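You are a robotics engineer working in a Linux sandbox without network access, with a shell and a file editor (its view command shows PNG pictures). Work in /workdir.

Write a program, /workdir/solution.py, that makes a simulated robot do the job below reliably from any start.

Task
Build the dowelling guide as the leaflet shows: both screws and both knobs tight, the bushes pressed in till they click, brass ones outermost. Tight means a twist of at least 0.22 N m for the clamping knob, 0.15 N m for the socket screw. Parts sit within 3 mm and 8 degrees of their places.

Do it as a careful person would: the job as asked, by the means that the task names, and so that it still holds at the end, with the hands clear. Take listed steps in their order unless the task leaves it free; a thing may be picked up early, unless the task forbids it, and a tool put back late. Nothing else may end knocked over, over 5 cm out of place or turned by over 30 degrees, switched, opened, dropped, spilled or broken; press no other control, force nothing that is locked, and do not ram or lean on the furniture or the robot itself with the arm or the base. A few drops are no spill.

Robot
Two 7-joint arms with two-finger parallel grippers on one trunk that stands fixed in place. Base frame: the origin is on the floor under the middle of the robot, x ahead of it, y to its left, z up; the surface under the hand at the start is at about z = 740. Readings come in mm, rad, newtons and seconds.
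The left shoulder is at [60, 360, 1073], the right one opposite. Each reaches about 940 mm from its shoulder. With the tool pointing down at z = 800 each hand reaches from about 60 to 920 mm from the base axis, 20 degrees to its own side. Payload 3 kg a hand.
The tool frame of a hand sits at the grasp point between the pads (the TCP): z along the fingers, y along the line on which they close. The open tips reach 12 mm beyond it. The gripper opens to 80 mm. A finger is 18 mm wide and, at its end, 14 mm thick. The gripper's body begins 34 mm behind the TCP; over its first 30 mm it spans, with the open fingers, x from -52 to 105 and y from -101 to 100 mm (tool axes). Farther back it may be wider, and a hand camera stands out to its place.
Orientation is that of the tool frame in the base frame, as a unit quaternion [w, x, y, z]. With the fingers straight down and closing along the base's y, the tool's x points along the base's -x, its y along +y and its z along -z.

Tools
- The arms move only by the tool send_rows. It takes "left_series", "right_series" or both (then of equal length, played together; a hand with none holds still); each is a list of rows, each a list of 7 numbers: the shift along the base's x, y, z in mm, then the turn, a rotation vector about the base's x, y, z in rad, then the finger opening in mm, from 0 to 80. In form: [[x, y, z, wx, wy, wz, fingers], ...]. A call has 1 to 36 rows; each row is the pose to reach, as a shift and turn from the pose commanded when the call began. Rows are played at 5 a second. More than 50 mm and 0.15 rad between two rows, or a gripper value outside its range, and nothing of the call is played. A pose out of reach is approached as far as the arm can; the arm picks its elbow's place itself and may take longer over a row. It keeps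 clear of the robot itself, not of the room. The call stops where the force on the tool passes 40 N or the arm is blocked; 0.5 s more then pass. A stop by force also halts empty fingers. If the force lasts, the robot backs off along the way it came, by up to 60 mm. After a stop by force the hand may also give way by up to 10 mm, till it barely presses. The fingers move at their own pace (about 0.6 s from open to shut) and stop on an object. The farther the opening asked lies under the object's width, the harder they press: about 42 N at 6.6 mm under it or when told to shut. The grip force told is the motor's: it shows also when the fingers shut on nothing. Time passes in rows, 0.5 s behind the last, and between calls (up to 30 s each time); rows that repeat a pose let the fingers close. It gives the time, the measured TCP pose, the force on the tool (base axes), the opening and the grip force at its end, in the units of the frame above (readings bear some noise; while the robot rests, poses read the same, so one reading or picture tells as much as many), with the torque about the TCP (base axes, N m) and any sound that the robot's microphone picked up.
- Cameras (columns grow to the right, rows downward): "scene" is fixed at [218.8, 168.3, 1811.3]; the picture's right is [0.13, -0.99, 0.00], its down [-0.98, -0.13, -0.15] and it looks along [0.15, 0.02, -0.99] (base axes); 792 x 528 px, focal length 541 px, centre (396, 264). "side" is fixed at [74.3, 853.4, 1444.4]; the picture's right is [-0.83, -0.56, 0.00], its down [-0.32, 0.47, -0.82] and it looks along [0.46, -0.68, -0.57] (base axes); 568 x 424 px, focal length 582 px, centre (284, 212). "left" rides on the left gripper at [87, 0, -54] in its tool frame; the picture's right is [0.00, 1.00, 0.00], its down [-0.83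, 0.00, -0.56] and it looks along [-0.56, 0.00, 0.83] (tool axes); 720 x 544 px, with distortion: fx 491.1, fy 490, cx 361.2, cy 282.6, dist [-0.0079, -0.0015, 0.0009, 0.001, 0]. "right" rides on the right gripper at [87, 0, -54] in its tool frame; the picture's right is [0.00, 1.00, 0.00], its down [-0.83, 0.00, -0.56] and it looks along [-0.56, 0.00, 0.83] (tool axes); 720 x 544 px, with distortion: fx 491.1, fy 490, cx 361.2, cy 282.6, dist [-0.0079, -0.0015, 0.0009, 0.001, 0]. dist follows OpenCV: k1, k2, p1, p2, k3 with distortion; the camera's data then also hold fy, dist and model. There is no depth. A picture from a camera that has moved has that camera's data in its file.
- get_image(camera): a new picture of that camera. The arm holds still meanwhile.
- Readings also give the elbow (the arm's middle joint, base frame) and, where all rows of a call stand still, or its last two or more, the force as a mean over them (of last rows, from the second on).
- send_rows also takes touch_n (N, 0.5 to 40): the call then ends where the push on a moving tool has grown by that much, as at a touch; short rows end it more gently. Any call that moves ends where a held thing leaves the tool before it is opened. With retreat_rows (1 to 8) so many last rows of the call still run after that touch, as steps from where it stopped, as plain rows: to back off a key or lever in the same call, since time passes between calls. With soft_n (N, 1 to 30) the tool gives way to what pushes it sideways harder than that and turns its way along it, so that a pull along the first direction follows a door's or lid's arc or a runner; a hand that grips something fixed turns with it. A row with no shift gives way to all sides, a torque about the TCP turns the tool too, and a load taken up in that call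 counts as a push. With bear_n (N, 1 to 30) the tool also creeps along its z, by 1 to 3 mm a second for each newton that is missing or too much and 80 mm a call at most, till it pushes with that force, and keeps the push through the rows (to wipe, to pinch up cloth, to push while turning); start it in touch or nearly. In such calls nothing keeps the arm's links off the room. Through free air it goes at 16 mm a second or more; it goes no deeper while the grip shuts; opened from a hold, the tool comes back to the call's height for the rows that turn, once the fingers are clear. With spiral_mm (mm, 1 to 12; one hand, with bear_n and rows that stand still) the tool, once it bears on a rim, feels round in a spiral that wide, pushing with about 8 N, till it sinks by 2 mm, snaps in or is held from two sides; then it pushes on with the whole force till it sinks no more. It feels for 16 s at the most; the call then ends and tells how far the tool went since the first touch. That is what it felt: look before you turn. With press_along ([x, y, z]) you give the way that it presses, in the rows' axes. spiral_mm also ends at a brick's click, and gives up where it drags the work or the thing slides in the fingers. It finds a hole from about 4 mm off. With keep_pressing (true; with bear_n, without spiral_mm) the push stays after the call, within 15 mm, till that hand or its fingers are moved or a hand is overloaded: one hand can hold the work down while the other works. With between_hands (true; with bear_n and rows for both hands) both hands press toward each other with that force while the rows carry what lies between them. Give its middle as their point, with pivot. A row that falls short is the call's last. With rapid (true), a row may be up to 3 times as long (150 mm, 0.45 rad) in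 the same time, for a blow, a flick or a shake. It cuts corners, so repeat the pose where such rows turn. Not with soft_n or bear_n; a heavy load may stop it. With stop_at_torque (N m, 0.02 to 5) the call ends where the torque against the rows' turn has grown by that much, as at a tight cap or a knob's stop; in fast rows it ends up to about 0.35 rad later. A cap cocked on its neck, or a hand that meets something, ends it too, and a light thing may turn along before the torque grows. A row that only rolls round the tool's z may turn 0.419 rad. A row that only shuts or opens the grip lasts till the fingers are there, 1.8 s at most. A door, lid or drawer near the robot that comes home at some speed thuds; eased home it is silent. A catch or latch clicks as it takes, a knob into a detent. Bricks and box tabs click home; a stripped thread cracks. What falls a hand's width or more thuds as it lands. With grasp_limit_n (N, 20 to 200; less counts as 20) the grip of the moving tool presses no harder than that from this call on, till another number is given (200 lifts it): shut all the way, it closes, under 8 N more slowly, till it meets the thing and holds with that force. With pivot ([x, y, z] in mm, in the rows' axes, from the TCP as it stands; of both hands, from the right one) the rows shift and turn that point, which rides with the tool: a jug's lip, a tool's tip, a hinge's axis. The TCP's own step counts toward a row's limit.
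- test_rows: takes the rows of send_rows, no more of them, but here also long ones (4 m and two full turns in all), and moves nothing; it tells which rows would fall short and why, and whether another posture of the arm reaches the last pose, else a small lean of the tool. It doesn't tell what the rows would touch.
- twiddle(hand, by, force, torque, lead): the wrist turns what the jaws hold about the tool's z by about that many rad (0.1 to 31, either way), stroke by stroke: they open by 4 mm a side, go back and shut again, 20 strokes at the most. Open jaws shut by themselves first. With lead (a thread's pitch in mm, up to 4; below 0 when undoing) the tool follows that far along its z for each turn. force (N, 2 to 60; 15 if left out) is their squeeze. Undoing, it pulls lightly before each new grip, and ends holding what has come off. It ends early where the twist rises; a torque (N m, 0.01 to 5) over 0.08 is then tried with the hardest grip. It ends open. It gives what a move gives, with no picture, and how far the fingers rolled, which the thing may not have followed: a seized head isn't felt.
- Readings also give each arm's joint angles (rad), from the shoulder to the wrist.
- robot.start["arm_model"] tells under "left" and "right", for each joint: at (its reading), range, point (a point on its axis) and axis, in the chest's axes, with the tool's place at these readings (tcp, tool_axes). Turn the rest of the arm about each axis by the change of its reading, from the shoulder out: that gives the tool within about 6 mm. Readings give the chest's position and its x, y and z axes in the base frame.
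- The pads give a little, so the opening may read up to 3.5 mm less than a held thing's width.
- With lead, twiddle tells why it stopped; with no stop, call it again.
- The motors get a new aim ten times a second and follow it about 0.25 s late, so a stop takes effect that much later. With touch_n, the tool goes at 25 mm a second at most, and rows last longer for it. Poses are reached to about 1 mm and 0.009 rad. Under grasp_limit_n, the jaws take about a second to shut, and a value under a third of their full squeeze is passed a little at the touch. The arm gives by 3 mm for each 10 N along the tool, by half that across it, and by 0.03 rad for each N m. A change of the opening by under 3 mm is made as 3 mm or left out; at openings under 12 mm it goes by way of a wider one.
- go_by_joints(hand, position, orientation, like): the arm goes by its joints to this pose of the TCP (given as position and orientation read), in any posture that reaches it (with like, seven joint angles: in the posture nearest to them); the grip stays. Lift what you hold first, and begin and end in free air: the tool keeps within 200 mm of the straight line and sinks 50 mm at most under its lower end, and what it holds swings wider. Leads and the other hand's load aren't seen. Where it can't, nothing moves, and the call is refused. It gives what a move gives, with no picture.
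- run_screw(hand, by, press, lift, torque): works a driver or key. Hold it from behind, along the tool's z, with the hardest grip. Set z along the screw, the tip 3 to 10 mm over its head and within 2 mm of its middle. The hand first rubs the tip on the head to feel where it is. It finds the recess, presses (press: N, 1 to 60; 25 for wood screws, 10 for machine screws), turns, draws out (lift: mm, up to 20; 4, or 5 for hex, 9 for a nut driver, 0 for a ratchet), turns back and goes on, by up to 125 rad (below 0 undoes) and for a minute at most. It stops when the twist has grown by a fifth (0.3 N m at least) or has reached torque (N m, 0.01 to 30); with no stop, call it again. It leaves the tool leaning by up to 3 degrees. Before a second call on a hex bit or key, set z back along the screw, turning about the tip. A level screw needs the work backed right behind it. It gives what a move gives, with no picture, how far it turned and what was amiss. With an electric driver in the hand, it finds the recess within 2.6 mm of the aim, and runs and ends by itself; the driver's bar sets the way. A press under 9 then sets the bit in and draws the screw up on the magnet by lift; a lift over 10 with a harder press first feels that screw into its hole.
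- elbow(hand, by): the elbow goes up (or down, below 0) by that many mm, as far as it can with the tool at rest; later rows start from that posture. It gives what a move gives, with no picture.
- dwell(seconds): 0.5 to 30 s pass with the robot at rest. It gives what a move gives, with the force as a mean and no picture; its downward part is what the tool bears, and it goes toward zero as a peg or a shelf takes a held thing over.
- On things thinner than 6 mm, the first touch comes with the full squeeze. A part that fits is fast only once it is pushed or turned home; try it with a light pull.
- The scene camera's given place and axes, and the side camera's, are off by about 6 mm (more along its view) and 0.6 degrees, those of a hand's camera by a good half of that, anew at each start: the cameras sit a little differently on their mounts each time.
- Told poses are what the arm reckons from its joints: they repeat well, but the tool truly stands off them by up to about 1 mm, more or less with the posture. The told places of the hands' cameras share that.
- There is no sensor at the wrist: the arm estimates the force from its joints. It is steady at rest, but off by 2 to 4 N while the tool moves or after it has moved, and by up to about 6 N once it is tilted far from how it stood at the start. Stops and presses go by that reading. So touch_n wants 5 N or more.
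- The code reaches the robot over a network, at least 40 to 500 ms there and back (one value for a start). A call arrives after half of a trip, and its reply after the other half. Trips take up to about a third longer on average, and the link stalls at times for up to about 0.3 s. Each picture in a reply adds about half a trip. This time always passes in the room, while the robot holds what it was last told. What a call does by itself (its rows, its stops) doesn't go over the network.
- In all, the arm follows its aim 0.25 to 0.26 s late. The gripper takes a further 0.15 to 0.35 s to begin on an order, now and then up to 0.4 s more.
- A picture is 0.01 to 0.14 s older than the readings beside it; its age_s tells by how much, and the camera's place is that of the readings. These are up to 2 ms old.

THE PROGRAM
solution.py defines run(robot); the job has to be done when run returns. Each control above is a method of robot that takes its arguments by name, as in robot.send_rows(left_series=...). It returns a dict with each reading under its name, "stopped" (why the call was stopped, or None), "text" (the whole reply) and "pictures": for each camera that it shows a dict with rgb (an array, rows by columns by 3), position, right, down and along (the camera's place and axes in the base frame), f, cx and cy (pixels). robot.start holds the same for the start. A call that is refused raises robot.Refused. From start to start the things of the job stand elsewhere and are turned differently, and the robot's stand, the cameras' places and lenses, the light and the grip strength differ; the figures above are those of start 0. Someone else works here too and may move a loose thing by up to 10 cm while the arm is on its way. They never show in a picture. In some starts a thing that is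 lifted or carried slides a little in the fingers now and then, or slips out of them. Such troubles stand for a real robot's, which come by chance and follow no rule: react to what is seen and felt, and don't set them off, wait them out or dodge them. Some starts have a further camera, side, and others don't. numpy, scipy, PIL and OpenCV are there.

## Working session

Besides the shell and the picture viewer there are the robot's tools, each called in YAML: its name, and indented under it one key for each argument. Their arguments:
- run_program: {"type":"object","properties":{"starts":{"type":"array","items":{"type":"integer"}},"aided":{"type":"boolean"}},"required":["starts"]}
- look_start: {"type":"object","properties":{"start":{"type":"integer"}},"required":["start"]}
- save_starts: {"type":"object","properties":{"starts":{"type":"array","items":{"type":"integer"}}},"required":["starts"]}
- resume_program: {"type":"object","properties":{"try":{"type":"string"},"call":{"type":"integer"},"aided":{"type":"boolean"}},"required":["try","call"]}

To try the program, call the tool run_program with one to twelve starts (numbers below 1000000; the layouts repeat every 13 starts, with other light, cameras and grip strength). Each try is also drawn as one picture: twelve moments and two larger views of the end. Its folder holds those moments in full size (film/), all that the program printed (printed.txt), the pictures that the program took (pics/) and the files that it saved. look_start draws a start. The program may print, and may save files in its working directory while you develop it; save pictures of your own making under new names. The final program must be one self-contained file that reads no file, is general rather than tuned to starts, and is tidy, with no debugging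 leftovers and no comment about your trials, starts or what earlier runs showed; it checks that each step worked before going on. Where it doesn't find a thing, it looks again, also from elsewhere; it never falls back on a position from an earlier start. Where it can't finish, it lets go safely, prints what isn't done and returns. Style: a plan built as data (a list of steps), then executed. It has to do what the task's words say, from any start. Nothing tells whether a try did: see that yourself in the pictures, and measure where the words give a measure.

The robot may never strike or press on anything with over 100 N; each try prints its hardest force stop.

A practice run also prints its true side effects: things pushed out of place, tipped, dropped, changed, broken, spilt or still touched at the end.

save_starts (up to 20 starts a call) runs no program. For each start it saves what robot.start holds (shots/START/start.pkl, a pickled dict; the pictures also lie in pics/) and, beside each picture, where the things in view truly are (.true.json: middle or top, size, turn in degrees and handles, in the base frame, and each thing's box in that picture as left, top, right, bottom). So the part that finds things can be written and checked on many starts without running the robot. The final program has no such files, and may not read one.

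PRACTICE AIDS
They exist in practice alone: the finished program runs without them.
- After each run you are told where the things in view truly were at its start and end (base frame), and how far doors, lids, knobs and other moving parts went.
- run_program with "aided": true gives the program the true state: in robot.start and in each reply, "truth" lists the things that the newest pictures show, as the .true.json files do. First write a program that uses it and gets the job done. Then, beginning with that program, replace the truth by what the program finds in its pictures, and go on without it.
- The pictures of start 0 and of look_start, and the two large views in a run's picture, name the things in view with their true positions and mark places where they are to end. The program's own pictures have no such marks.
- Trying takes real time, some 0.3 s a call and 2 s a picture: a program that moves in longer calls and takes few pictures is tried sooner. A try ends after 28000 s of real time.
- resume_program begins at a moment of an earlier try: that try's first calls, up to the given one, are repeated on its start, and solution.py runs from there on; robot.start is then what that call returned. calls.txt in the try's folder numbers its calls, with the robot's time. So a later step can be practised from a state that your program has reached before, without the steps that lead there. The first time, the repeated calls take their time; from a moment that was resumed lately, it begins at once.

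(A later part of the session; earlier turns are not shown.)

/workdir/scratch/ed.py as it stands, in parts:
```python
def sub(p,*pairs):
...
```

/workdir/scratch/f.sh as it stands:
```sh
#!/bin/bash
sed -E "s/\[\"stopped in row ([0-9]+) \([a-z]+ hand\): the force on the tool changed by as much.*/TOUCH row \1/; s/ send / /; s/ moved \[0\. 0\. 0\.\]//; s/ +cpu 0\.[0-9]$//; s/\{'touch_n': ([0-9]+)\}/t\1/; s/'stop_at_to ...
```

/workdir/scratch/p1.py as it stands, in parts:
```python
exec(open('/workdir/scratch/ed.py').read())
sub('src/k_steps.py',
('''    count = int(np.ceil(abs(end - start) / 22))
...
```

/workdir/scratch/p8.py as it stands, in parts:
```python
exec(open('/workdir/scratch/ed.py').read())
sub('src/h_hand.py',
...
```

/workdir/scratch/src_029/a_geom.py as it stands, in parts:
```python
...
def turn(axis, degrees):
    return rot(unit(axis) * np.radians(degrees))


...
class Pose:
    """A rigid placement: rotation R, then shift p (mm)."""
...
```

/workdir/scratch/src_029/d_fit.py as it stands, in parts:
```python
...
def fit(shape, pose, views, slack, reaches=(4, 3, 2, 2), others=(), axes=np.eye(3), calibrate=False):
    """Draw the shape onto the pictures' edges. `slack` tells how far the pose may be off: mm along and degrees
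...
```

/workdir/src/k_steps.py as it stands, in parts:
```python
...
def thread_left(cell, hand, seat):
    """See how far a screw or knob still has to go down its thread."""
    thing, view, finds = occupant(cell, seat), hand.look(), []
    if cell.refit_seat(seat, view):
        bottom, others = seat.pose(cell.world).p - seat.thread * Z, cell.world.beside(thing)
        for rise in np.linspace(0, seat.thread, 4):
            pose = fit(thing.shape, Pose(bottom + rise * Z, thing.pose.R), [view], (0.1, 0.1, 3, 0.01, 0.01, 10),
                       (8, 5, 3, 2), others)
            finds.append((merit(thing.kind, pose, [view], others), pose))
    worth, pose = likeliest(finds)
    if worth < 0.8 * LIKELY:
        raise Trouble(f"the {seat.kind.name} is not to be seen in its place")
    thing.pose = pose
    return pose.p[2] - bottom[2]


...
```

```bash
cd /workdir && cat src/f_world.py src/g_find.py
```

```text
# ---------------------------------------------------------------- the work place

SCAN_FOCAL = 420.0  # px, of the pictures as redrawn for stereo


class Relief:
    """The height of everything on the table, in cells of 1 mm."""
    CORNER, SIZE = np.array([60, -620]), (860, 1240)

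    def __init__(self, heights=None):
        self.heights = np.full(self.SIZE, TABLE, np.float32) if heights is None else heights.copy()
        self.swollen = {0: self.heights}

    @classmethod
    def cells(cls, points):
        return tuple(np.clip(points[..., k] - cls.CORNER[k] + 0.5, 0, cls.SIZE[k] - 1).astype(np.intp) for k in (0, 1))

    @classmethod
    def ground_plan(cls, step=1):
        return lattice(np.arange(0, cls.SIZE[0], step), np.arange(0, cls.SIZE[1], step)) + cls.CORNER.astype(float)

    def add(self, points):
        np.maximum.at(self.heights, self.cells(points), points[:, 2].astype(np.float32))

    def at(self, points, margin=1):
        """The greatest height within the margin of each point."""
        if margin not in self.swollen:
            self.swollen[margin] = cv2.dilate(self.heights, disc(margin))
        return self.swollen[margin][self.cells(points)]

    def gap(self, points, margin):
        return (points[..., 2] - self.at(points, margin)).min(-1)


def disc(radius):
    offsets = np.arange(-int(radius + 0.5), int(radius + 0.5) + 1)
    return (np.linalg.norm(lattice(offsets, offsets), axis=2) <= radius + 0.5).astype(np.uint8)


def stereo(a, b):
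    """Points on the surfaces that two views, side by side, both show."""
    right = unit(b.pose.p - a.pose.p)
    if right @ a.pose.R[:, 0] < 0:
        return stereo(b, a)
    down = unit(np.cross(a.pose.axis, right))
    pixels = lattice(np.arange(a.width), np.arange(a.width))[..., ::-1]
    rays = (pixels - a.width / 2) / SCAN_FOCAL @ (right, down) + np.cross(right, down)
    least, span, textures, seen = 24, 96, [], []
    for view in (a, b):
        points = view.pose.p + 400 * rays
        level = np.log(view.colours(view.project(points)) + 12)
        level = np.pad(level - cv2.GaussianBlur(level, (0, 0), 6), ((0, 0), (least + span, 0), (0, 0)))
        textures.append(np.clip(128 + 400 * level, 0, 255).astype(np.uint8))
        seen.append(view.sees(points, 2))
    matcher = cv2.StereoSGBM_create(least, span, 5, P1=600, P2=2400, disp12MaxDiff=1, uniquenessRatio=12,
                                    speckleWindowSize=120, speckleRange=1, mode=cv2.STEREO_SGBM_MODE_SGBM_3WAY)
    parallax = matcher.compute(*textures)[:, least + span:] / 16
    column = np.round(pixels[..., 0] - parallax).astype(int)
    good = (parallax > least + 1) & seen[0] & (column >= 0) & seen[1][pixels[..., 1], np.clip(column, 0, a.width - 1)]
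    return a.pose.p + rays[good] * (SCAN_FOCAL * np.linalg.norm(b.pose.p - a.pose.p) / parallax[good, None])


def consensus(clouds):
    """The heights on which most of the clouds of points agree, specks left out."""
    layers = np.full((len(clouds), Relief.SIZE[0] // 2, Relief.SIZE[1] // 2), np.nan, np.float32)
    for layer, points in zip(layers, clouds):
        points = points[(points[:, 2] > TABLE - 12) & (points[:, 2] < TABLE + 330)]
        np.fmax.at(layer, tuple(cell // 2 for cell in Relief.cells(points)), points[:, 2].astype(np.float32))
    middle = np.maximum(np.isfinite(layers).sum(0) - 1, 0) // 2
    heights = np.nan_to_num(np.take_along_axis(np.sort(layers, 0), middle[None], 0)[0], nan=TABLE)
    return cv2.morphologyEx(cv2.medianBlur(heights, 3), cv2.MORPH_OPEN, disc(2)).repeat(2, 0).repeat(2, 1)


def leaning_sheets(points):
    """The heights of the flat sheets that stand leaning away from the robot, such as the leaflets."""
    plan, random, heights = Relief.ground_plan(), np.random.default_rng(0), Relief().heights
    left = points[points[:, 2] > TABLE + 50][::10]
    while len(left) > 2000:
        corners = left[random.integers(len(left), size=(400, 3))]
        normals = unit(np.cross(corners[:, 1] - corners[:, 0], corners[:, 2] - corners[:, 0]))
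        on = max((np.abs((left - p) @ n) < 3 for p, n in zip(corners[:, 0], normals) if abs(n[0]) > 0.75 and n[0] * n[2] < -0.25),
                 key=np.sum, default=np.zeros(1))
        if on.sum() < 2000:
            break
        middle, normal = left[on].mean(0), np.linalg.eigh(np.cov(left[on].T))[1][:, 0]
        density = ndimage.uniform_filter(np.bincount(Relief.cells(left[on])[1], minlength=Relief.SIZE[1]) * 1.0, 30)
        stretches = ndimage.label(density > 0.2 * density.max())[0]
        span = ndimage.binary_dilation(stretches == stretches[density.argmax()], iterations=8)
        heights = np.maximum(heights, span * np.minimum(middle[2] - (plan - middle[:2]) @ normal[:2] / normal[2], TABLE + 330))
        left = left[~span[Relief.cells(left)[1]]]
    return heights.astype(np.float32)


class World:
    """The things of the job as last seen, and the clutter round them."""

    def __init__(self):
        self.things, self.lost = [], []
        self.clutter = Relief().heights

    def all(self, kind):
        return [thing for thing in self.things if thing.kind is kind]

    def the(self, kind):
        return self.all(kind)[0]

    def loose(self, kind):
        return [thing for thing in self.all(kind) if not thing.seated]

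    def missing(self):
        return [kind for kind in KINDS if len(self.all(kind)) < kind.count]

    def placed(self):
        """What is seated has no known place while the base is lost."""
        return [thing for thing in self.things if self.all(BASE) or not thing.seated]

    def beside(self, thing=None):
        """The things that may hide this one."""
        return [other for other in self.placed() if other is not thing and other.kind is not BOARD
                and not (other.seated and thing and thing.kind is BASE)]

    def looks(self, kind):
        """The kind as it now looks: the base with all that is seated on it."""
        riders = [thing for thing in self.things if thing.seated]
        if kind is not BASE or not riders:
            return kind
        local = next(thing for thing in self.things + self.lost if thing.kind is BASE).pose.inv()
        prisms = [prism.placed(local @ thing.pose) for thing in riders for prism in thing.shape.prisms]
        return replace(BASE, shape=Shape(3, *BASE.shape.prisms, *prisms), clarity=0.7, paint=ANY_COLOUR,
                       spots=[Spot(92, 216, 24, bump=True)])

    def relief(self, *without):
        relief = Relief(self.clutter)
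        for thing in self.placed():
            if thing not in without:
                relief.add(thing.pose(thing.shape.skin))
        return relief

    def ground(self):
        """The relief of all that a loose part may rest on."""
        return self.relief(*(thing for thing in self.things if thing.kind.grips and not thing.seated))

    def vacant(self, kind, pose):
        points = pose(kind.shape.sample) + 2 * Z
        return all(other.shape.contains(other.pose.inv()(points)).mean() < 0.2
                   and np.linalg.norm(other.middle - pose(kind.shape.middle)) > 7 for other in self.beside())

    def lose(self, thing):
        self.things.remove(thing)
        self.lost.append(thing)

    def add(self, kind, pose):
        thing = next((thing for thing in self.lost if thing.kind is kind), Thing(kind, pose))
        self.lost = [other for other in self.lost if other is not thing]
        self.update(thing, pose)
        self.things.append(thing)

    def update(self, thing, pose):
        """What is seated goes with the base."""
        if thing.kind is BASE:
            for rider in self.things:
                if rider.seated:
                    rider.pose = pose @ thing.pose.inv() @ rider.pose
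        thing.pose = pose


# ---------------------------------------------------------------- finding things

SURE, LIKELY = 0.8, 0.65        # merits: to find a thing, to see a known one again
FAIR, DOUBTFUL = 0.48, 0.3      # to see a large one just where it was, to look closer


def merit(kind, pose, views, others):
    """How well edges and colour bear out that the thing is there: about 1 if it is."""
    points, matches = pose(kind.shape.sample), []
    for view in views:
        showing = ~kind.shape.hides(kind.shape.sample, pose.inv()(view.pose.p)) & shown(points, view, others)
        if showing.any():
            matches.extend(kind.paint.match(view.tints(points[showing])))
    return agreement(kind.shape, pose, views, others) / kind.clarity * min(1, sum(matches) / (0.35 * len(matches) + 1))


def facing(views, point, most=4):
    """Some of the views that show the point, from directions as different as can be."""
    left = sorted((view for view in views if view.sees(point[None], 20)[0]), key=lambda view: view.depth(point))
    chosen = left[:1]
    while len(chosen) < min(most, len(left)):
        chosen.append(max(left, key=lambda view: min(angle(view.pose.p - point, other.pose.p - point) for other in chosen)))
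    return chosen


def attitudes(kind, tilt, yaw):
    """The ways that a thing may be turned at this tilt. A long one is known to lie at about the yaw."""
    step = min(15.0, 230 / kind.shape.radius)
    if kind.shape.radius > 40:
        yaws, spins = [yaw + flip + off for flip in (0, 180) for off in np.arange(-5, 5.1, step)], [0]
    else:
        yaws = np.linspace(0, 360, 1 + int(360 / step * np.sin(np.radians(tilt))), endpoint=False)
        spins = np.arange(0, kind.period, step) if kind.period else [0]
    return [turn(Z, yaw) @ turn(Y, tilt) @ turn(Z, spin) for yaw in yaws for spin in spins]


def likeliest(finds):
    return max(finds, key=lambda find: find[0], default=(0.0, None))


def settle(kind, pose, views, ground, others):
    """Fit a thing to the views, flat on the ground if that does about as well. Tells the merit and the pose."""
    lean = 12 if kind.tumbles else 2 if kind.grips else 0.01
    pose = fit(kind.shape, pose, views, (3, 3, 2 if kind.grips else 0.01, lean, lean, 10), (6, 4, 3, 2), others)
    worth = merit(kind, pose, views, others)
    if kind.grips and min(pose.tilt, 180 - pose.tilt) < 12 and worth > DOUBTFUL:
        flat = pose.turned(swing(pose.axis, Z * np.sign(pose.axis[2])), pose(kind.shape.middle))
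        drop = ground.gap(flat(kind.shape.sample), 1)
        if abs(drop) < 5:
            flat = fit(kind.shape, flat.shifted(-drop * Z), views, (2, 2, 0.01, 0.01, 0.01, 5), (5, 3, 2), others)
            if (flat_worth := merit(kind, flat, views, others)) > worth - 0.07:
                return flat_worth + 0.02, flat
    return worth, pose


def search(kind, place, yaw, tilts, views, ground, others):
    """The best pose, and its merit, for a thing whose spot lies within about 10 mm of the place."""
    shape = kind.shape
    views = facing(views, place)
    if len(views) < 2:
        return 0.0, None
    around = ground.at(place + np.pad(lattice(*[np.linspace(-25, 25, 7)] * 2), ((0, 0), (0, 0), (0, 1))))
    levels = np.arange(around.min(), around.max() + 1.6, 3)[:12] if kind.grips else [np.median(around)]
    if kind is KEY:
        levels = np.r_[levels, TABLE + 14]
    shifts = lattice(np.arange(-10, 11, 2), np.arange(-10, 11, 2), np.subtract(levels, levels[0])).reshape(-1, 3)
    anchor = kind.landmark
    maps, guesses = [EdgeMap(view, place, shape.radius + np.linalg.norm(anchor - shape.middle) + 20) for view in views], []
    for R in (R for tilt in tilts for R in attitudes(kind, tilt, yaw)):
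        pose = Pose((*(place - R @ anchor)[:2], levels[0] - (shape.sample @ R[2]).min()), R)
        total, count = np.zeros(len(shifts)), 10
        for view, edges in zip(views, maps):
            _, pixels, normals = outline(shape, pose, view)
            total += edges.total(pixels, normals, view.project(pose(anchor) + shifts) - view.project(pose(anchor)))
            count += len(pixels)
        guesses.append((total.max() / count, pose.shifted(shifts[total.argmax()])))
    return likeliest(settle(kind, pose, views, ground, others) for _, pose in sorted(guesses, key=lambda guess: -guess[0])[:3])


def peaks(share, weight, width, length, most):
    """Where a map (cells of 2 mm) shows a patch of this size: how clearly, the cell, and the patch's yaw."""
    border = 4 + 0.1 * width
    ticks = np.arange(-int(np.hypot(width, length) / 4 + border), int(np.hypot(width, length) / 4 + border) + 1) * 2.0
    yaws, responses = np.arange(0, 180, max(4, 400 // length) if length > width else 180), []
    for yaw in yaws:
        x, y = np.moveaxis(np.abs(lattice(ticks, ticks) @ turn(Z, yaw)[:2, :2]), -1, 0)
        outside = np.maximum(x - width / 2, y - length / 2) if length > width else np.hypot(x, y) - width / 2
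        core, ring = outside <= 0, (outside > 2) * (outside <= 2 + border) * np.where(x < width / 2, length / width, 1)
        responses.append(cv2.filter2D(share.astype(np.float32), -1, core / core.sum() - ring / ring.sum()))
    best, found = np.max(responses, 0) * weight, []
    while len(found) < most and best.max() > 0.08:
        cell = np.unravel_index(best.argmax(), best.shape)
        found.append((best[cell], cell, yaws[np.argmax([response[cell] for response in responses])]))
        cv2.circle(best, cell[::-1], int(4 + length / 5), 0, -1)
    return found


class Survey:
    """Brings the world up to date from pairs of views that cover the work place."""

    def __init__(self, world, centre, pairs):
        self.world, self.centre, self.views = world, centre, [view for pair in pairs for view in pair]
        self.plan = Relief.ground_plan(2)
        clouds = [stereo(*pair) for pair in pairs]
        self.scan, points = consensus(clouds), np.vstack(clouds)
        self.sheets = leaning_sheets(points[np.abs(Relief(self.scan).at(points, 0) - points[:, 2]) < 12])

    def run(self):
        """Keep what is still there, and search for the rest. Tells the doubtful finds, likeliest first."""
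        world = self.world
        world.clutter = self.sheets
        for thing in list(world.things):
            if not thing.seated and not self.shows(thing):
                world.lose(thing)
        for kind in world.missing():
            self.find(kind, False)
        doubts = [doubt for kind in world.missing() for doubt in self.find(kind, True)]
        self.mark_clutter()
        return [Thing(kind, pose) for _, kind, pose in sorted(doubts, key=lambda doubt: -doubt[0])]

    def shows(self, thing):
        """Whether a thing is where it was, or as good as."""
        kind, views, others = self.world.looks(thing.kind), facing(self.views, thing.middle), self.world.beside(thing)
        if not views or merit(kind, thing.pose, views, others) > SURE:
            return bool(views)
        worth, pose = settle(kind, thing.pose, views, self.world.ground(), others)
        if worth > (SURE if kind.grips else LIKELY):
            self.world.update(thing, pose)
        return thing.pose is pose

    def mark_clutter(self):
        """Clutter is what the scan shows beyond the known things and the fringes that stereo gives them."""
        self.world.clutter = self.sheets
        known = self.world.relief().heights
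        blobs = ndimage.label(self.scan > cv2.dilate(known, disc(6)) + 9)[0]
        real = np.unique(blobs[self.scan > cv2.dilate(known, disc(24)) + 9])
        self.world.clutter = np.maximum(self.sheets, self.scan * np.isin(blobs, real))

    def painted(self, paint, surface, where):
        """For these cells of the surface: the share of the views that show the colour there."""
        points, total, count = np.dstack([self.plan, surface])[where], np.zeros(where.sum()), np.full(where.sum(), 0.3)
        for view in self.views:
            seen = np.flatnonzero(view.sees(points))
            for part in np.array_split(seen, 1 + len(seen) // 30000) if len(seen) else ():
                total[part] += paint.match(view.tints(points[part]))
            count[seen] += 1
        share = np.zeros(where.shape)
        share[where] = total / count
        return share

    def hints(self, kind, spot, ground, thorough):
        """Places and yaws where the thing may be: patches of its colour, and bumps that nothing explains."""
        floor, tops = ground.at(self.plan), self.world.relief().at(self.plan, 3)
        off = np.abs(self.plan - self.centre[:2])
        near = (off < (340, 420)).all(-1) & (self.sheets[::2, ::2] <= TABLE)
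        weight = near * (tops < floor + 8) * np.where((off < (240, 280)).all(-1), 1, 0.6)
        bumps = np.clip((self.scan[::2, ::2] - tops - 3) / 10, 0, 1)
        share = self.painted(kind.paint, floor + spot.height, near)
        found = peaks(share * (bumps if spot.bump else 1), weight, spot.width, spot.length, kind.count + 3)
        if thorough and kind.tumbles:
            found[1:1] = peaks(bumps * (0.3 + share), weight, 1.3 * kind.shape.radius, 1.3 * kind.shape.radius, 3)
        places = [(self.centre, 0)] * (kind is BOARD)
        for _, cell, yaw in found:
            if all(np.linalg.norm(self.plan[cell] - place[:2]) > 7 for place, _ in places):
                places.append((np.r_[self.plan[cell], floor[cell] + spot.height], yaw))
        return places

    def find(self, kind, thorough):
        """Add the things of a kind that are clearly seen. Tells the doubtful finds with their merits."""
        world, ground, looks, doubts = self.world, self.world.ground(), self.world.looks(kind), []
        for place, yaw in (hint for spot in looks.spots for hint in self.hints(looks, spot, ground, thorough)):
            worth, pose = search(looks, place, yaw, kind.all_tilts if thorough else kind.tilts, self.views, ground, world.beside())
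            if worth > SURE and world.vacant(kind, pose):
                world.add(kind, pose)
            elif worth > DOUBTFUL:
                doubts.append((worth, kind, pose))
            if kind not in world.missing():
                return []
        return doubts
```

```bash
cd /workdir && python3 - <<'E'
exec(open('/workdir/scratch/ed.py').read())
sub('src/k_steps.py',
('''        for rise in np.linspace(0, seat.thread, 4):
            pose = fit(thing.shape, Pose(bottom + rise * Z, thing.pose.R), [view], (0.1, 0.1, 3, 0.01, 0.01, 10),
                       (8, 5, 3, 2), others)
''','''        for rise, spun in product(np.linspace(0, seat.thread, 4), {0, seat.kind.period / 3, -seat.kind.period / 3}):
            pose = fit(thing.shape, Pose(bottom + rise * Z, turn(Z, spun) @ thing.pose.R), [view],
                       (0.1, 0.1, 3, 0.01, 0.01, 10), (8, 5, 3, 2), others)
'''))
E
head -20 src/a_geom.py; for s in 53 55 56 57 58 59 61 62; do echo "== $s"; awk '/^STEP 15/{exit} /^PRINT/' runs/029_start$s/trace.txt | cut -c1-160; done; awk '/^STEP 2 /{p=1} /^STEP 6 /{p=0} p' runs/029_start62/trace.txt | grep -E "STEP|PRINT|plan_pick|inspect|refit.* socket|      socket" | scratch/f.sh 170 | head -70
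```

```text
from dataclasses import dataclass, replace
from functools import cache
from itertools import islice

import cv2
import numpy as np
from scipy import ndimage
from scipy.spatial.transform import Rotation

X, Y, Z = np.eye(3)


# ---------------------------------------------------------------- geometry

def unit(v):
    v = np.asarray(v, float)
    return v / np.maximum(np.linalg.norm(v, axis=-1, keepdims=True), 1e-9)


def rot(vector):
== 53
PRINT put the guide plate on the studs: the guide plate is no longer where it was
== 55
PRINT set a socket screw in the bar: the socket screw slipped out of the right hand
== 56
PRINT lay the stop bar in the recess: the stop bar slipped out of the right hand
PRINT set a socket screw in the bar: the socket screw slipped out of the left hand
PRINT put the guide plate on the studs: the guide plate is no longer where it was
== 57
== 58
== 59
PRINT set a socket screw in the bar: the socket screw slipped out of the left hand
PRINT set a socket screw in the bar: the fingers shut to 0.0 mm on the socket screw
== 61
== 62
PRINT set a socket screw in the bar: the fingers shut to 7.0 mm on the socket screw
PRINT set a socket screw in the bar: the socket screw slipped out of the right hand
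PRINT set a socket screw in the bar: the fingers met something on their way to the socket screw
PRINT set a socket screw in the bar: the socket screw is no longer where it was
PRINT set a socket screw in the bar: the fingers shut to 7.4 mm on the socket screw
PRINT set a socket screw in the bar: the fingers shut to 7.0 mm on the socket screw
STEP 2 set a screw in the bar call 192 t 372.5 real 447
plan_pick cost 105.3 left p[ 488.  -209.6  769.6] lean 8 yaw -102 held[-0.  12.2 16. ] psi 90 w 32 o 48  cpu 8.6
   #196 pic 71 right inspect
   #199 pic 72 right inspect
   #202 pic 73 right inspect
inspect True screw [ 489.6 -209.9  756.9] yaw -101.8 tilt 81.7 err[ 0.6  0.1 -0.1] yaw -75.0 tilt 82 moved [ 0.   0.1 -0.6] [1.07]
plan_pick cost 106.4 left p[ 487.8 -209.5  770. ] lean 8 yaw -102 held[-0.  13.2 16. ] psi 90 w 32 o 52  cpu 5.4
refit True screw [ 490.2 -208.8  756.9] yaw -96.2 tilt 81.2 err[ 1.2  1.2 -0.1] yaw -75.0 tilt 82 moved [ 0.6  1.1 -0. ] [0.71, 0.71]
PRINT set a screw in the bar: the fingers shut to 7.0 mm on the socket screw
      screw [ 534.7 -222.   757. ] yaw -18.4 tilt 82.0 err[ 0.7  0.  -0. ] yaw -137.0 tilt 82
      screw [ 505.  -210.6  756.6] yaw -176.2 tilt 81.1 err[ 1.  -0.6 -0.4] yaw -68.0 tilt 82  [0.96, 0.69, 1.04, 1.08, 0.83, 0.69] cpu 5.0
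plan_pick cost 114.2 right p[ 503.1 -214.2  772. ] lean 16 yaw 88 held[ 3.6 15.5 16. ] psi 90 w 32 o 52  cpu 3.6
   #251 pic 91 right inspect
   #254 pic 92 right inspect
   #257 pic 93 right inspect
inspect True screw [ 504.5 -210.1  757. ] yaw -95.7 tilt 83.0 err[ 0.5 -0.1 -0. ] yaw -68.0 tilt 82 moved [-0.5  0.5  0.3] [1.04]
plan_pick cost 114.9 right p[ 504.3 -212.   772.1] lean 22 yaw 87 held[ 1.8 15.1 16. ] psi 90 w 32 o 41  cpu 4.0
refit True screw [ 504.7 -211.   756.9] yaw -96.8 tilt 82.8 err[ 0.7 -1.  -0.1] yaw -68.0 tilt 82 moved [ 0.2 -0.8 -0. ] [1.01]
refit_load screw [ 505.  -210.7  806.3] yaw -93.7 tilt 90.1 err[ 1.  -0.7  0.3] yaw -67.0 tilt 82 grasp [-6.8  0.  12.2] rot 89.9  [0.39, 0.51, 0.43, 0.43]
plan_pick cost 44.9 right p[413.8 205.2 765.3] lean 1 yaw 180 held[ 0.   8.1 13.1] psi 83 w 8 o 20  cpu 8.2
PRINT set a screw in the bar: the socket screw slipped out of the right hand
      screw [ 534.7 -222.   757. ] yaw -18.4 tilt 82.0 err[ 0.7  0.  -0. ] yaw -137.0 tilt 82
      screw [ 505.  -206.4  756.6] yaw -176.6 tilt 80.7 err[ 1.  -0.4 -0.4] yaw 91.0 tilt 82  [0.72, 0.13, 0.29, 1.13, 0.91, 0.61] cpu 5.0
plan_pick NONE  cpu 2.9
plan_pick cost 91.1 right p[ 548.1 -227.   766.8] lean 0 yaw -21 held[ 0.   7.8 31.5] psi 83 w 13 o 18  cpu 8.7
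   #309 pic 112 right inspect
   #312 pic 113 right inspect
   #315 pic 114 right inspect
inspect True screw [ 534.5 -222.   756.7] yaw 70.2 tilt 81.9 err[ 0.5 -0.  -0.3] yaw -137.0 tilt 82 moved [-0.2 -0.  -0.3] [1.1]
plan_pick NONE  cpu 3.0
plan_pick cost 93.4 right p[ 547.9 -226.8  767.5] lean 1 yaw -20 held[ 0.   8.8 31.7] psi 83 w 13 o 18  cpu 6.8
refit True screw [ 534.5 -221.9  756.7] yaw 69.8 tilt 82.0 err[ 0.5  0.1 -0.3] yaw -137.0 tilt 82 moved [0.1 0.1 0. ] [1.07]
PRINT set a screw in the bar: the fingers met something on their way to the socket screw
      screw [ 534.5 -221.9  756.7] yaw 69.8 tilt 82.0 err[ 0.5  0.1 -0.3] yaw -137.0 tilt 82
      screw [ 505.  -206.4  756.6] yaw -93.6 tilt 80.7 err[ 1.  -0.4 -0.4] yaw 91.0 tilt 82  [0.95, 1.07, 0.94, 0.98, 1.07, 1.08] cpu 3.9
plan_pick NONE  cpu 3.5
plan_pick cost 114.3 right p[ 535.9 -223.3  769.8] lean 17 yaw 73 held[-0.9 13.2 16. ] psi 90 w 32 o 45  cpu 3.6
   #360 pic 132 right inspect
   #363 pic 133 right inspect
   #366 pic 134 right inspect
inspect True screw [ 534.3 -221.8  756.6] yaw 70.1 tilt 81.4 err[ 0.3  0.2 -0.4] yaw -137.0 tilt 82 moved [-0.2  0.  -0.1] [1.04]
plan_pick NONE  cpu 3.2
plan_pick cost 120.5 right p[ 535.1 -225.2  770.7] lean 23 yaw 75 held[-3.2 14.1 16. ] psi 90 w 32 o 45  cpu 3.6
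refit False screw [ 534.3 -221.8  756.6] yaw 69.9 tilt 81.4 err[ 0.3  0.2 -0.4] yaw -137.0 tilt 82 [0.6, 0.59]
PRINT set a screw in the bar: the socket screw is no longer where it was
      screw [ 534.3 -221.8  756.6] yaw 69.9 tilt 81.4 err[ 0.3  0.2 -0.4] yaw -137.0 tilt 82
      screw [ 505.  -206.4  756.6] yaw -93.6 tilt 80.7 err[ 1.  -0.4 -0.4] yaw 91.0 tilt 82  [0.95, 0.96, 1.03, 0.94, 1.03, 1.05] cpu 4.1
plan_pick NONE  cpu 3.4
plan_pick NONE  cpu 3.0
   #409 pic 152 right inspect
   #412 pic 153 right inspect
   #415 pic 154 right inspect
inspect True screw [ 504.5 -205.8  757.1] yaw -93.1 tilt 82.4 err[0.5 0.2 0.1] yaw 91.0 tilt 82 moved [-0.5  0.6  0.5] [1.0]
plan_pick cost 118.8 right p[ 502.4 -214.1  770.8] lean 11 yaw 88 held[ 8.3 13.8 16. ] psi 90 w 32 o 45  cpu 3.4
refit True screw [ 504.5 -206.8  757.1] yaw -94.6 tilt 82.3 err[ 0.5 -0.8  0.1] yaw 91.0 tilt 82 moved [ 0.  -0.9 -0. ] [1.02]
PRINT set a screw in the bar: the fingers shut to 7.4 mm on the socket screw
      screw [ 534.3 -221.8  756.6] yaw 69.9 tilt 81.4 err[ 0.3  0.2 -0.4] yaw -137.0 tilt 82
      screw [ 514.2 -201.6  757.1] yaw -166.8 tilt 82.3 err[0.2 0.4 0.1] yaw 110.0 tilt 82  [1.12, 1.12, 0.76, 1.17, 1.17, 0.63] cpu 6.6
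plan_pick NONE  cpu 3.4
plan_pick NONE  cpu 3.1
   #463 pic 172 right inspect
   #466 pic 173 right inspect
   #469 pic 174 right inspect
inspect True screw [ 513.8 -201.3  757.1] yaw -76.6 tilt 83.1 err[-0.2  0.7  0.1] yaw 110.0 tilt 82 moved [-0.4  0.2  0.1] [1.05]
plan_pick NONE  cpu 3.2
plan_pick cost 142.3 right p[ 535.  -224.2  771.9] lean 37 yaw -102 held[-2.3 15.4 16. ] psi 90 w 32 o 45  cpu 3.2
   #472 pic 175 right inspect
   #475 pic 176 right inspect
   #478 pic 177 right inspect
inspect True screw [ 534.4 -221.9  756.8] yaw 70.2 tilt 81.9 err[ 0.4  0.1 -0.2] yaw -137.0 tilt 82 moved [ 0.1 -0.1  0.1] [1.1]
```

```bash
cd /workdir && sed -i 's/^from itertools import islice$/from itertools import islice, product/' src/a_geom.py && cat scratch/sh.py | head -40; cat src/i_grasp.py; scratch/tr.sh 029_start62 202 212 170; scratch/tr.sh 029_start62 315 324 170
```

```text
# usage: sh.py run:pic[:kind] ...  overlay of the held (or named) thing as known when the picture was taken
exec(open('/workdir/scratch/v2.py').read())
ims=[]; LL={}
for arg in sys.argv[1:]:
    run,k,*kind=arg.split(':'); L=LL.setdefault(run,None) or load(run); LL[run]=L; l=L[int(k)]; v=mkview(l)
    if kind and kind[0]=='all':
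        im=v.rgb.copy()
        for n,p,R,s,h in l['world']:
            for q in outline(KN[n].shape,Pose(p,R),v)[1]: cv2.circle(im,(int(round(q[0]*16)),int(round(q[1]*16))),10,(0,255,0),-1,cv2.LINE_AA,4)
        ims.append(im); continue
    c=[(n,Pose(p,R)) for n,p,R,s,h in l['world'] if (kind[0] in n if kind else h)]
    n,pose=min(c,key=lambda c:np.linalg.norm(c[1].p-v.tool.p))
    mid=pose(KN[n].shape.middle); r=int(1.5*KN[n].shape.radius*v.focal[0]/v.depth(mid)); q=v.project(mid).astype(int)
    pad=np.pad(v.rgb,((r,r),(r,r),(0,0))); q=np.clip(q,0,(v.width,v.height)); S=400/(2*r)
    im=cv2.resize(pad[q[1]:q[1]+2*r,q[0]:q[0]+2*r],(400,400),interpolation=cv2.INTER_CUBIC)
    im=(255*(im/255.)**0.7).astype(np.uint8)
    for u in (outline(KN[n].shape,pose,v)[1]-q+r+0.5)*S-0.5: cv2.circle(im,(int(round(u[0]*16)),int(round(u[1]*16))),14,(0,255,0),-1,cv2.LINE_AA,4)
    cv2.putText(im,arg[-12:],(4,14),0,0.5,(255,0,0)); ims.append(im)
save('o',ims,cols=2 if ims[0].shape[0]>400 else min(4,len(ims)))


# ---------------------------------------------------------------- choosing how to hold things

BODY = np.array([((-25, -101, -46), (25, 101, PALM)), ((-32, -103, -110), (32, 103, -46)), ((-53, -18, -86), (-28, 18, -44)),
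                 ((30, -17, -72), (106, 17, -41)), ((-52, -52, -250), (52, 52, -110))], float)     # boxes in the tool frame
ROOMS = ((0, 12, 4, 8), (3, 8, 2.5, 6), (7, 5, 1.5, 5), (20, 5, 1.5, 1))    # cost, the jaws' play, margins of fingers and body


def finger_boxes(width, opening):
    """The room that the fingers pass through between that width and that opening."""
    return np.array([np.sort([(-half, side * width / 2, rear), (half, side * (opening / 2 + thickness), front)], axis=0)
                     for side in (1, -1)
                     for half, thickness, rear, front in ((9, 14, -8, TIP), (9.7, 19, -20, -8), (10.5, 26, PALM, -20))])


def box_skins(boxes, spacing):
    """Points on the boxes' sides and front faces."""
    skins = []
    for low, high in boxes:
        points = lattice(*(np.linspace(a, b, 2 + int((b - a) / step)) for a, b, step in zip(low, high, spacing))).reshape(-1, 3)
        skins.append(points[(points[:, :2] == low[:2]).any(1) | (points == high).any(1)])
    return np.vstack(skins)


def box_distance(points, boxes):
    beyond = np.maximum(boxes[:, None, 0] - points, points - boxes[:, None, 1])
    return float(np.linalg.norm(np.maximum(beyond, 0), axis=2).min())


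BODY_SKIN = box_skins(BODY, (10, 10, 22))


@cache
def finger_skin(width, opening):
    return box_skins(finger_boxes(width, opening), (3.1, 3.1, 6.5))


def has_room(relief, R, places, width, opening, margin, body_margin, sparse=1):
    """For each of the TCP's places: whether the fingers and the gripper's body stay clear of the relief."""
    fingers, body = (places[..., None, :] + skin[::sparse] @ R.T for skin in (finger_skin(width, opening), BODY_SKIN))
    return (relief.gap(fingers, margin) > 0.6) & (relief.gap(body, body_margin) > 0.7 * body_margin)


def roomiest(relief, tool, width, extra=0):
    """How far the fingers can open round a thing of that width, and a cost for how tight that is."""
    for cost, play, *margins in ROOMS:
        if has_room(relief, tool.R, tool.p, width, width + play + extra, *margins):
            return cost, width + play + extra
    return np.inf, None


@dataclass(frozen=True, eq=False)
class Holds:
    """The ways to take a grip from one direction: the tool's rotation, and its places with their costs, in the
    frame of the grip, whose x is the line on which the jaws close."""
    grip: Grip
    frames: list
    R: np.ndarray
    places: np.ndarray
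    costs: np.ndarray


@cache
def holds(kind):
    found = []
    for grip in kind.grips:
        middle = (grip.low + grip.high) / 2 * Z
        turns = [turn(Z, side) for side in grip.sides] or [turn(Y, 90), turn(Y, -90)]
        frames = [Pose(middle + slide * Y, R) for slide in sorted(grip.slides, key=abs) for R in turns]
        height = grip.high - grip.low if grip.sides else grip.span
        patch = lattice([0], np.linspace(-0.5, 0.5, 9) * grip.span, np.linspace(-0.5, 0.5, 21) * height).reshape(-1, 3)
        for swivel in np.arange(0, 360, 7.5):
            R = turn(X, swivel) @ np.column_stack([Y, X, -Z])
            touch, skin = patch @ R, frames[0].inv()(kind.shape.skin[::3]) @ R
            wide = skin[np.abs(skin[:, 1]) > grip.width / 2 + 1]
            places, costs = [], []
            for u, depth in lattice(np.arange(-12.5, 13, 2.5), np.arange(1.3, 25)).reshape(-1, 2):
                v = TIP - depth - touch[:, 2].min()
                x, z = touch[:, 0] + u, touch[:, 2] + v
                on = (np.abs(x) <= 9) & (z >= PAD) & (z <= TIP)
                if (on.mean() >= 0.14 and not ((np.abs(wide[:, 0] + u) < 10.8) & (wide[:, 2] + v < TIP + 1.5)).any()
                        and not ((np.abs(skin[:, 0] + u) < 30) & (skin[:, 2] + v < PALM + 4)).any()):
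                    bite, spare = TIP - z[on].mean(), skin[:, 2].max() + v - TIP
                    places.append(-R @ (u, 0, v))
                    costs.append(8 * (1 - on.mean()) + 0.4 * abs(x[on].mean()) + 0.1 * abs(u)
                                 + 1.5 * max(0, 5 - bite) + 4 * max(0, 3 - bite) + 0.1 * abs(bite - 8) + 0.8 * max(0, 3 - spare))
            if places:
                order = np.argsort(costs)
                found.append(Holds(grip, frames, R, np.array(places)[order], np.array(costs)[order]))
    return found


@dataclass
class Move:
    """A hand's pose for taking or putting a thing, its opening there, and a cost for how awkward that is.
    `held` is the tool's pose in the thing's frame while the fingers are shut on it, `width` apart."""
    cost: float = np.inf
    hand: Hand = None
    tool: Pose = None
    held: Pose = None
    opening: float = None
    width: float = None


def cheapest(moves):
    return min(moves, key=lambda move: move.cost, default=Move())


def picking(relief, hands, thing, wanted, onward, shunned, bound):
    """The best way to take a thing with a wanted tool rotation (in the thing's frame) at a cost under the bound.
    onward(hand, tool in the thing's frame, width) is the cost of going on from there."""
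    options, best, known, least = [], Move(bound), {}, 0
    for group in holds(thing.kind):
        for frame in group.frames:
            local = frame.R @ group.R
            if not wanted(local) or (thing.pose.R @ local)[2, 2] > -0.5:
                continue
            for skew in (0, -8, 8, -16, 16):
                tool = Pose(thing.pose(frame.p), thing.pose.R @ local @ turn(X, skew))
                lean = 180 - tool.tilt
                cost = 0.15 * lean + 0.35 * abs(skew) + 0.1 * abs(frame.p[1]) + 6 * sum(angle(tool.R[:, 1], y) < 20 for y in shunned)
                options += [(cost + hand.effort(tool), hand, group, frame, tool, skew) for hand in hands if lean < 48]
    for cost, hand, group, frame, tool, skew in sorted(options, key=lambda option: option[0] + option[2].costs[0]):
        if cost + group.costs[0] + least >= best.cost:
            break
        width, extra = group.grip.width, abs(skew) // 2
        places = tool.p + group.places @ group.R @ tool.R.T
        for k in np.flatnonzero(has_room(relief, tool.R, places, width, width + 5 + extra, 1.5, 1, sparse=7)):
            if cost + group.costs[k] + least >= best.cost:
                break
            key, place = (hand, group, k, frame.p[1], skew * group.grip.thin), Pose(places[k], tool.R)
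            if cost + group.costs[k] + known.get(key, least) < best.cost:
                tightness, opening = roomiest(relief, place, width, extra)
                held = thing.pose.inv() @ place if group.grip.thin else frame @ Pose(group.places[k], group.R)
                if tightness < np.inf and key not in known:
                    known[key] = onward(hand, held, width)
                if (total := cost + group.costs[k] + tightness + known.get(key, 0)) < best.cost:
                    best, least = Move(total, hand, place, held, opening, width), min(known.values())
    return best


def putting(relief, hand, goals, held, width, most_lean):
    """The best of the goals for a thing in whose frame the tool stands at `held`."""
    tools = [(0.3 * (180 - tool.tilt) + hand.effort(tool), tool) for tool in (goal @ held for goal in goals)
             if 180 - tool.tilt <= most_lean]
    best = Move()
    for cost, tool in sorted(tools, key=lambda entry: entry[0]):
        if cost < best.cost:
            tightness, opening = roomiest(relief, tool, width)
            best = cheapest([best, Move(cost + tightness, hand, tool, held, opening, width)])
    return best


def hands_apart(given, given_width, taken, taken_width):
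    """Whether two hands, at these poses, can come to a thing and leave it without touching each other."""
    fingers, boxes = finger_skin(taken_width, taken_width + 10), finger_boxes(given_width, given_width + 10)
    if box_distance((given.inv() @ taken)(fingers[::9]), boxes) < 2:
        return False
    for come, leave in ((0, 0), (15, 0), (0, 15), (40, 0), (0, 40), (80, 0), (0, 80)):
        local = backed(given, leave).inv() @ backed(taken, come)
        if (box_distance(local(fingers), boxes) < 2 or box_distance(local(fingers[::3]), BODY) < 6
                or box_distance(local(BODY_SKIN), np.vstack([boxes, BODY])) < 8):
            return False
    return True


@cache
def meeting(giver, taker, relative, barred):
    """A cost and the giver's pose for passing a thing on. `relative` is the taker's rotation vector in the giver's
    frame; the answer holds as long as the same poses are barred."""
    place, relative, options = (440, 0, 975), rot(relative), [(np.inf, None)]
    spread = np.radians(angle(Z, relative @ Z) / 2)
    for swivel in (0, -18, 18, -32, 32):
        across, down = turn(Z, swivel) @ Y * np.sin(spread) * giver.side, -Z * np.cos(spread)
        start = swing(Z, down - across)
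        for pose in (Pose(place, start @ turn(Z, roll)) for roll in range(0, 360, 10)):
            if angle(pose.R @ relative @ Z, down + across) < 12 and (effort := giver.effort(pose)) < np.inf:
                options.append((0.1 * abs(swivel) + effort + taker.effort(pose @ Pose(R=relative)), pose))
    return min(options, key=lambda option: option[0])


def passing(giver, given, width, takes):
    """The first of the other hand's takes that can be done, with its pose in the air."""
    for take in takes:
        if angle(given.axis, take.held.axis) > 72:
            relative = given.inv() @ take.held
            cost, air = meeting(giver, take.hand, tuple(rotvec(relative.R).round(2)), (*giver.barred, *take.hand.barred))
            if air and hands_apart(given, width, take.held, take.width):
                return replace(take, cost=take.cost + cost, tool=air @ relative)
    return Move()


def straight_takes(relief, hand, kind, goals):
    """The ways for a hand to hold a thing along its axis such that it can put it at one of the goals."""
    takes = []
    for group in holds(kind):
        if abs(group.R[2, 2]) > 0.999 and group.grip.sides:
            for place, cost in zip(group.places, group.costs):
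                tool, width = Pose(place, group.R), group.grip.width
                if abs(place[1]) < 1 and putting(relief, hand, goals, group.frames[0] @ tool, width, 2).tool:
                    takes += [Move(cost + 0.1 * abs(frame.p[1]), hand, None, frame @ tool, width + 10, width)
                              for frame in group.frames[::1 if kind.period else 2]]
    return sorted(takes, key=lambda take: take.cost)


def tip_presses(hands, spot):
    """Costs, hands and poses in which the lowest part of the shut finger tips is at the spot."""
    presses, leans = [], [np.eye(3)] + [turn(turn(Z, way) @ X, lean) for lean in (12, 26) for way in range(0, 360, 45)]
    for R in (upright(yaw) @ lean for yaw in range(0, 360, 15) for lean in leans):
        ticks = [[-half * np.sign(rise)] if abs(rise) > 0.02 else [0, -0.6 * half, 0.6 * half] for rise, half in zip(R[2], (8, 13))]
        for x, y in lattice(*ticks).reshape(-1, 2):
            tool = Pose(spot - R @ (x, y, TIP), R)
            presses += [(0.3 * (180 - tool.tilt) + 0.3 * np.hypot(x, y) + hand.effort(tool), hand, tool) for hand in hands]
    return [press for press in presses if press[0] < np.inf]


def drags(fixed, relief, hands, thing):
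    """Ways to slide a thing along with the finger tips on its top: a cost, the hand, its first pose and the shift.
    The thing keeps off the fixed relief, the hand off the whole one."""
    skin, steps = thing.pose(thing.shape.skin), np.arange(0, 101, 4)
    tops = skin[skin[:, 2] > skin[:, 2].max() - 0.8]

    def tightness(tool, shifts=0):
        rooms = (cost for cost, _, *margins in ROOMS if has_room(relief, tool.R, tool.p + shifts, 0, 0, *margins, sparse=2).all())
        return next(rooms, np.inf)

    @cache
    def presses(*spot):
        found = [(cost + tightness(tool), cost, hand, tool) for cost, hand, tool in tip_presses(hands, spot)]
        return sorted((press for press in found if press[0] < np.inf), key=lambda press: press[0])[:150]

    for way in (turn(Z, yaw) @ X for yaw in range(0, 360, 10)):
        gaps = np.array([np.percentile(skin[::5, 2] - fixed.at(skin[::5] + step * way, 1), 1) for step in steps])
        free = steps[np.logical_and.accumulate((gaps > min(gaps[:2].max(), 0) - 1.5) & (gaps < max(gaps[0], 0) + 2))]
        spot = np.round(tops[tops @ way > (tops @ way).max() - 24].mean(0))
        for length in (length for length in (free.max(initial=0), 0.55 * free.max(initial=0)) if length > 12):
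            best = (np.inf,)
            for least, cost, hand, tool in presses(*spot):
                if least < best[0] and (cost := cost + tightness(tool, np.linspace(0, length, 12)[:, None] * way)) < best[0]:
                    best = cost, hand, tool
            if best[1:]:
                yield best[0] + 0.05 * length, *best[1:], length * way
   #202 pic 73 right inspect
inspect True screw [ 489.6 -209.9  756.9] yaw -101.8 tilt 81.7 err[ 0.6  0.1 -0.1] yaw -75.0 tilt 82 moved [ 0.   0.1 -0.6] [1.07]
plan_pick cost 106.4 left p[ 487.8 -209.5  770. ] lean 8 yaw -102 held[-0.  13.2 16. ] psi 90 w 32 o 52  cpu 5.4
   #204 405.3 r 9  p[439.3, -469.5, 1040.0] F[0.3, -0.5, -0.8] T0.01 w30.1 
   #206 411.2 l 24  p[483.4, -208.8, 810.9] F[0.6, 0.0, 1.4] T0.0 w52.0 
   #207 pic 74 left approach
refit True screw [ 490.2 -208.8  756.9] yaw -96.2 tilt 81.2 err[ 1.2  1.2 -0.1] yaw -75.0 tilt 82 moved [ 0.6  1.1 -0. ] [0.71, 0.71]
   #208 413.0 l 3  p[484.5, -208.3, 800.0] F[-1.5, -0.5, 0.3] T-0.1 w52.0 
   #209 415.4 l 8 t7 p[489.8, -208.0, 770.3] F[-0.2, -0.5, 1.6] T0.0 w52.0 
   #210 417.0 l 1  p[490.8, -208.8, 773.6] F[-0.1, -1.2, 7.8] T-0.02 w7.0 
   #211 419.2 l 1  p[490.6, -208.6, 773.5] F[-1.5, -1.2, 1.9] T-0.04 w51.8 
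PRINT set a screw in the bar: the fingers shut to 7.0 mm on the socket screw
   #315 pic 114 right inspect
inspect True screw [ 534.5 -222.   756.7] yaw 70.2 tilt 81.9 err[ 0.5 -0.  -0.3] yaw -137.0 tilt 82 moved [-0.2 -0.  -0.3] [1.1]
plan_pick NONE  cpu 3.0
plan_pick cost 93.4 right p[ 547.9 -226.8  767.5] lean 1 yaw -20 held[ 0.   8.8 31.7] psi 83 w 13 o 18  cpu 6.8
   #317 614.4 r 9  p[546.9, -227.1, 809.9] F[-0.7, -0.2, 0.3] T0.13 w18.0 
   #318 pic 115 right approach
refit True screw [ 534.5 -221.9  756.7] yaw 69.8 tilt 82.0 err[ 0.5  0.1 -0.3] yaw -137.0 tilt 82 moved [0.1 0.1 0. ] [1.07]
   #319 616.2 r 3  p[546.9, -227.3, 797.2] F[0.4, 0.3, 0.2] T0.12 w18.0 
   #320 618.0 r 7 t7 p[547.8, -226.8, 782.2] F[0.4, 0.2, 1.1] T0.1 w18.0 TOUCH row 5
   #321 619.2 r 4 t7 p[547.6, -227.0, 782.2] F[0.6, 0.3, -2.0] T0.17 w18.0 TOUCH row 2
PRINT set a screw in the bar: the fingers met something on their way to the socket screw
   #323 622.9 r 13  p[438.5, -470.0, 1040.1] F[0.9, 0.8, -0.8] T0.05 w18.0 
   #324 626.5 l 13  p[441.0, 470.8, 1039.8] F[0.2, -0.2, -0.5] T-0.03 w19.8 
```

```bash
cd /workdir && timeout 200 python3 scratch/sh.py 029_start62:73:all 029_start62:74:all 029_start62:114:all 029_start62:115:all
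```

```text
(no output)
```

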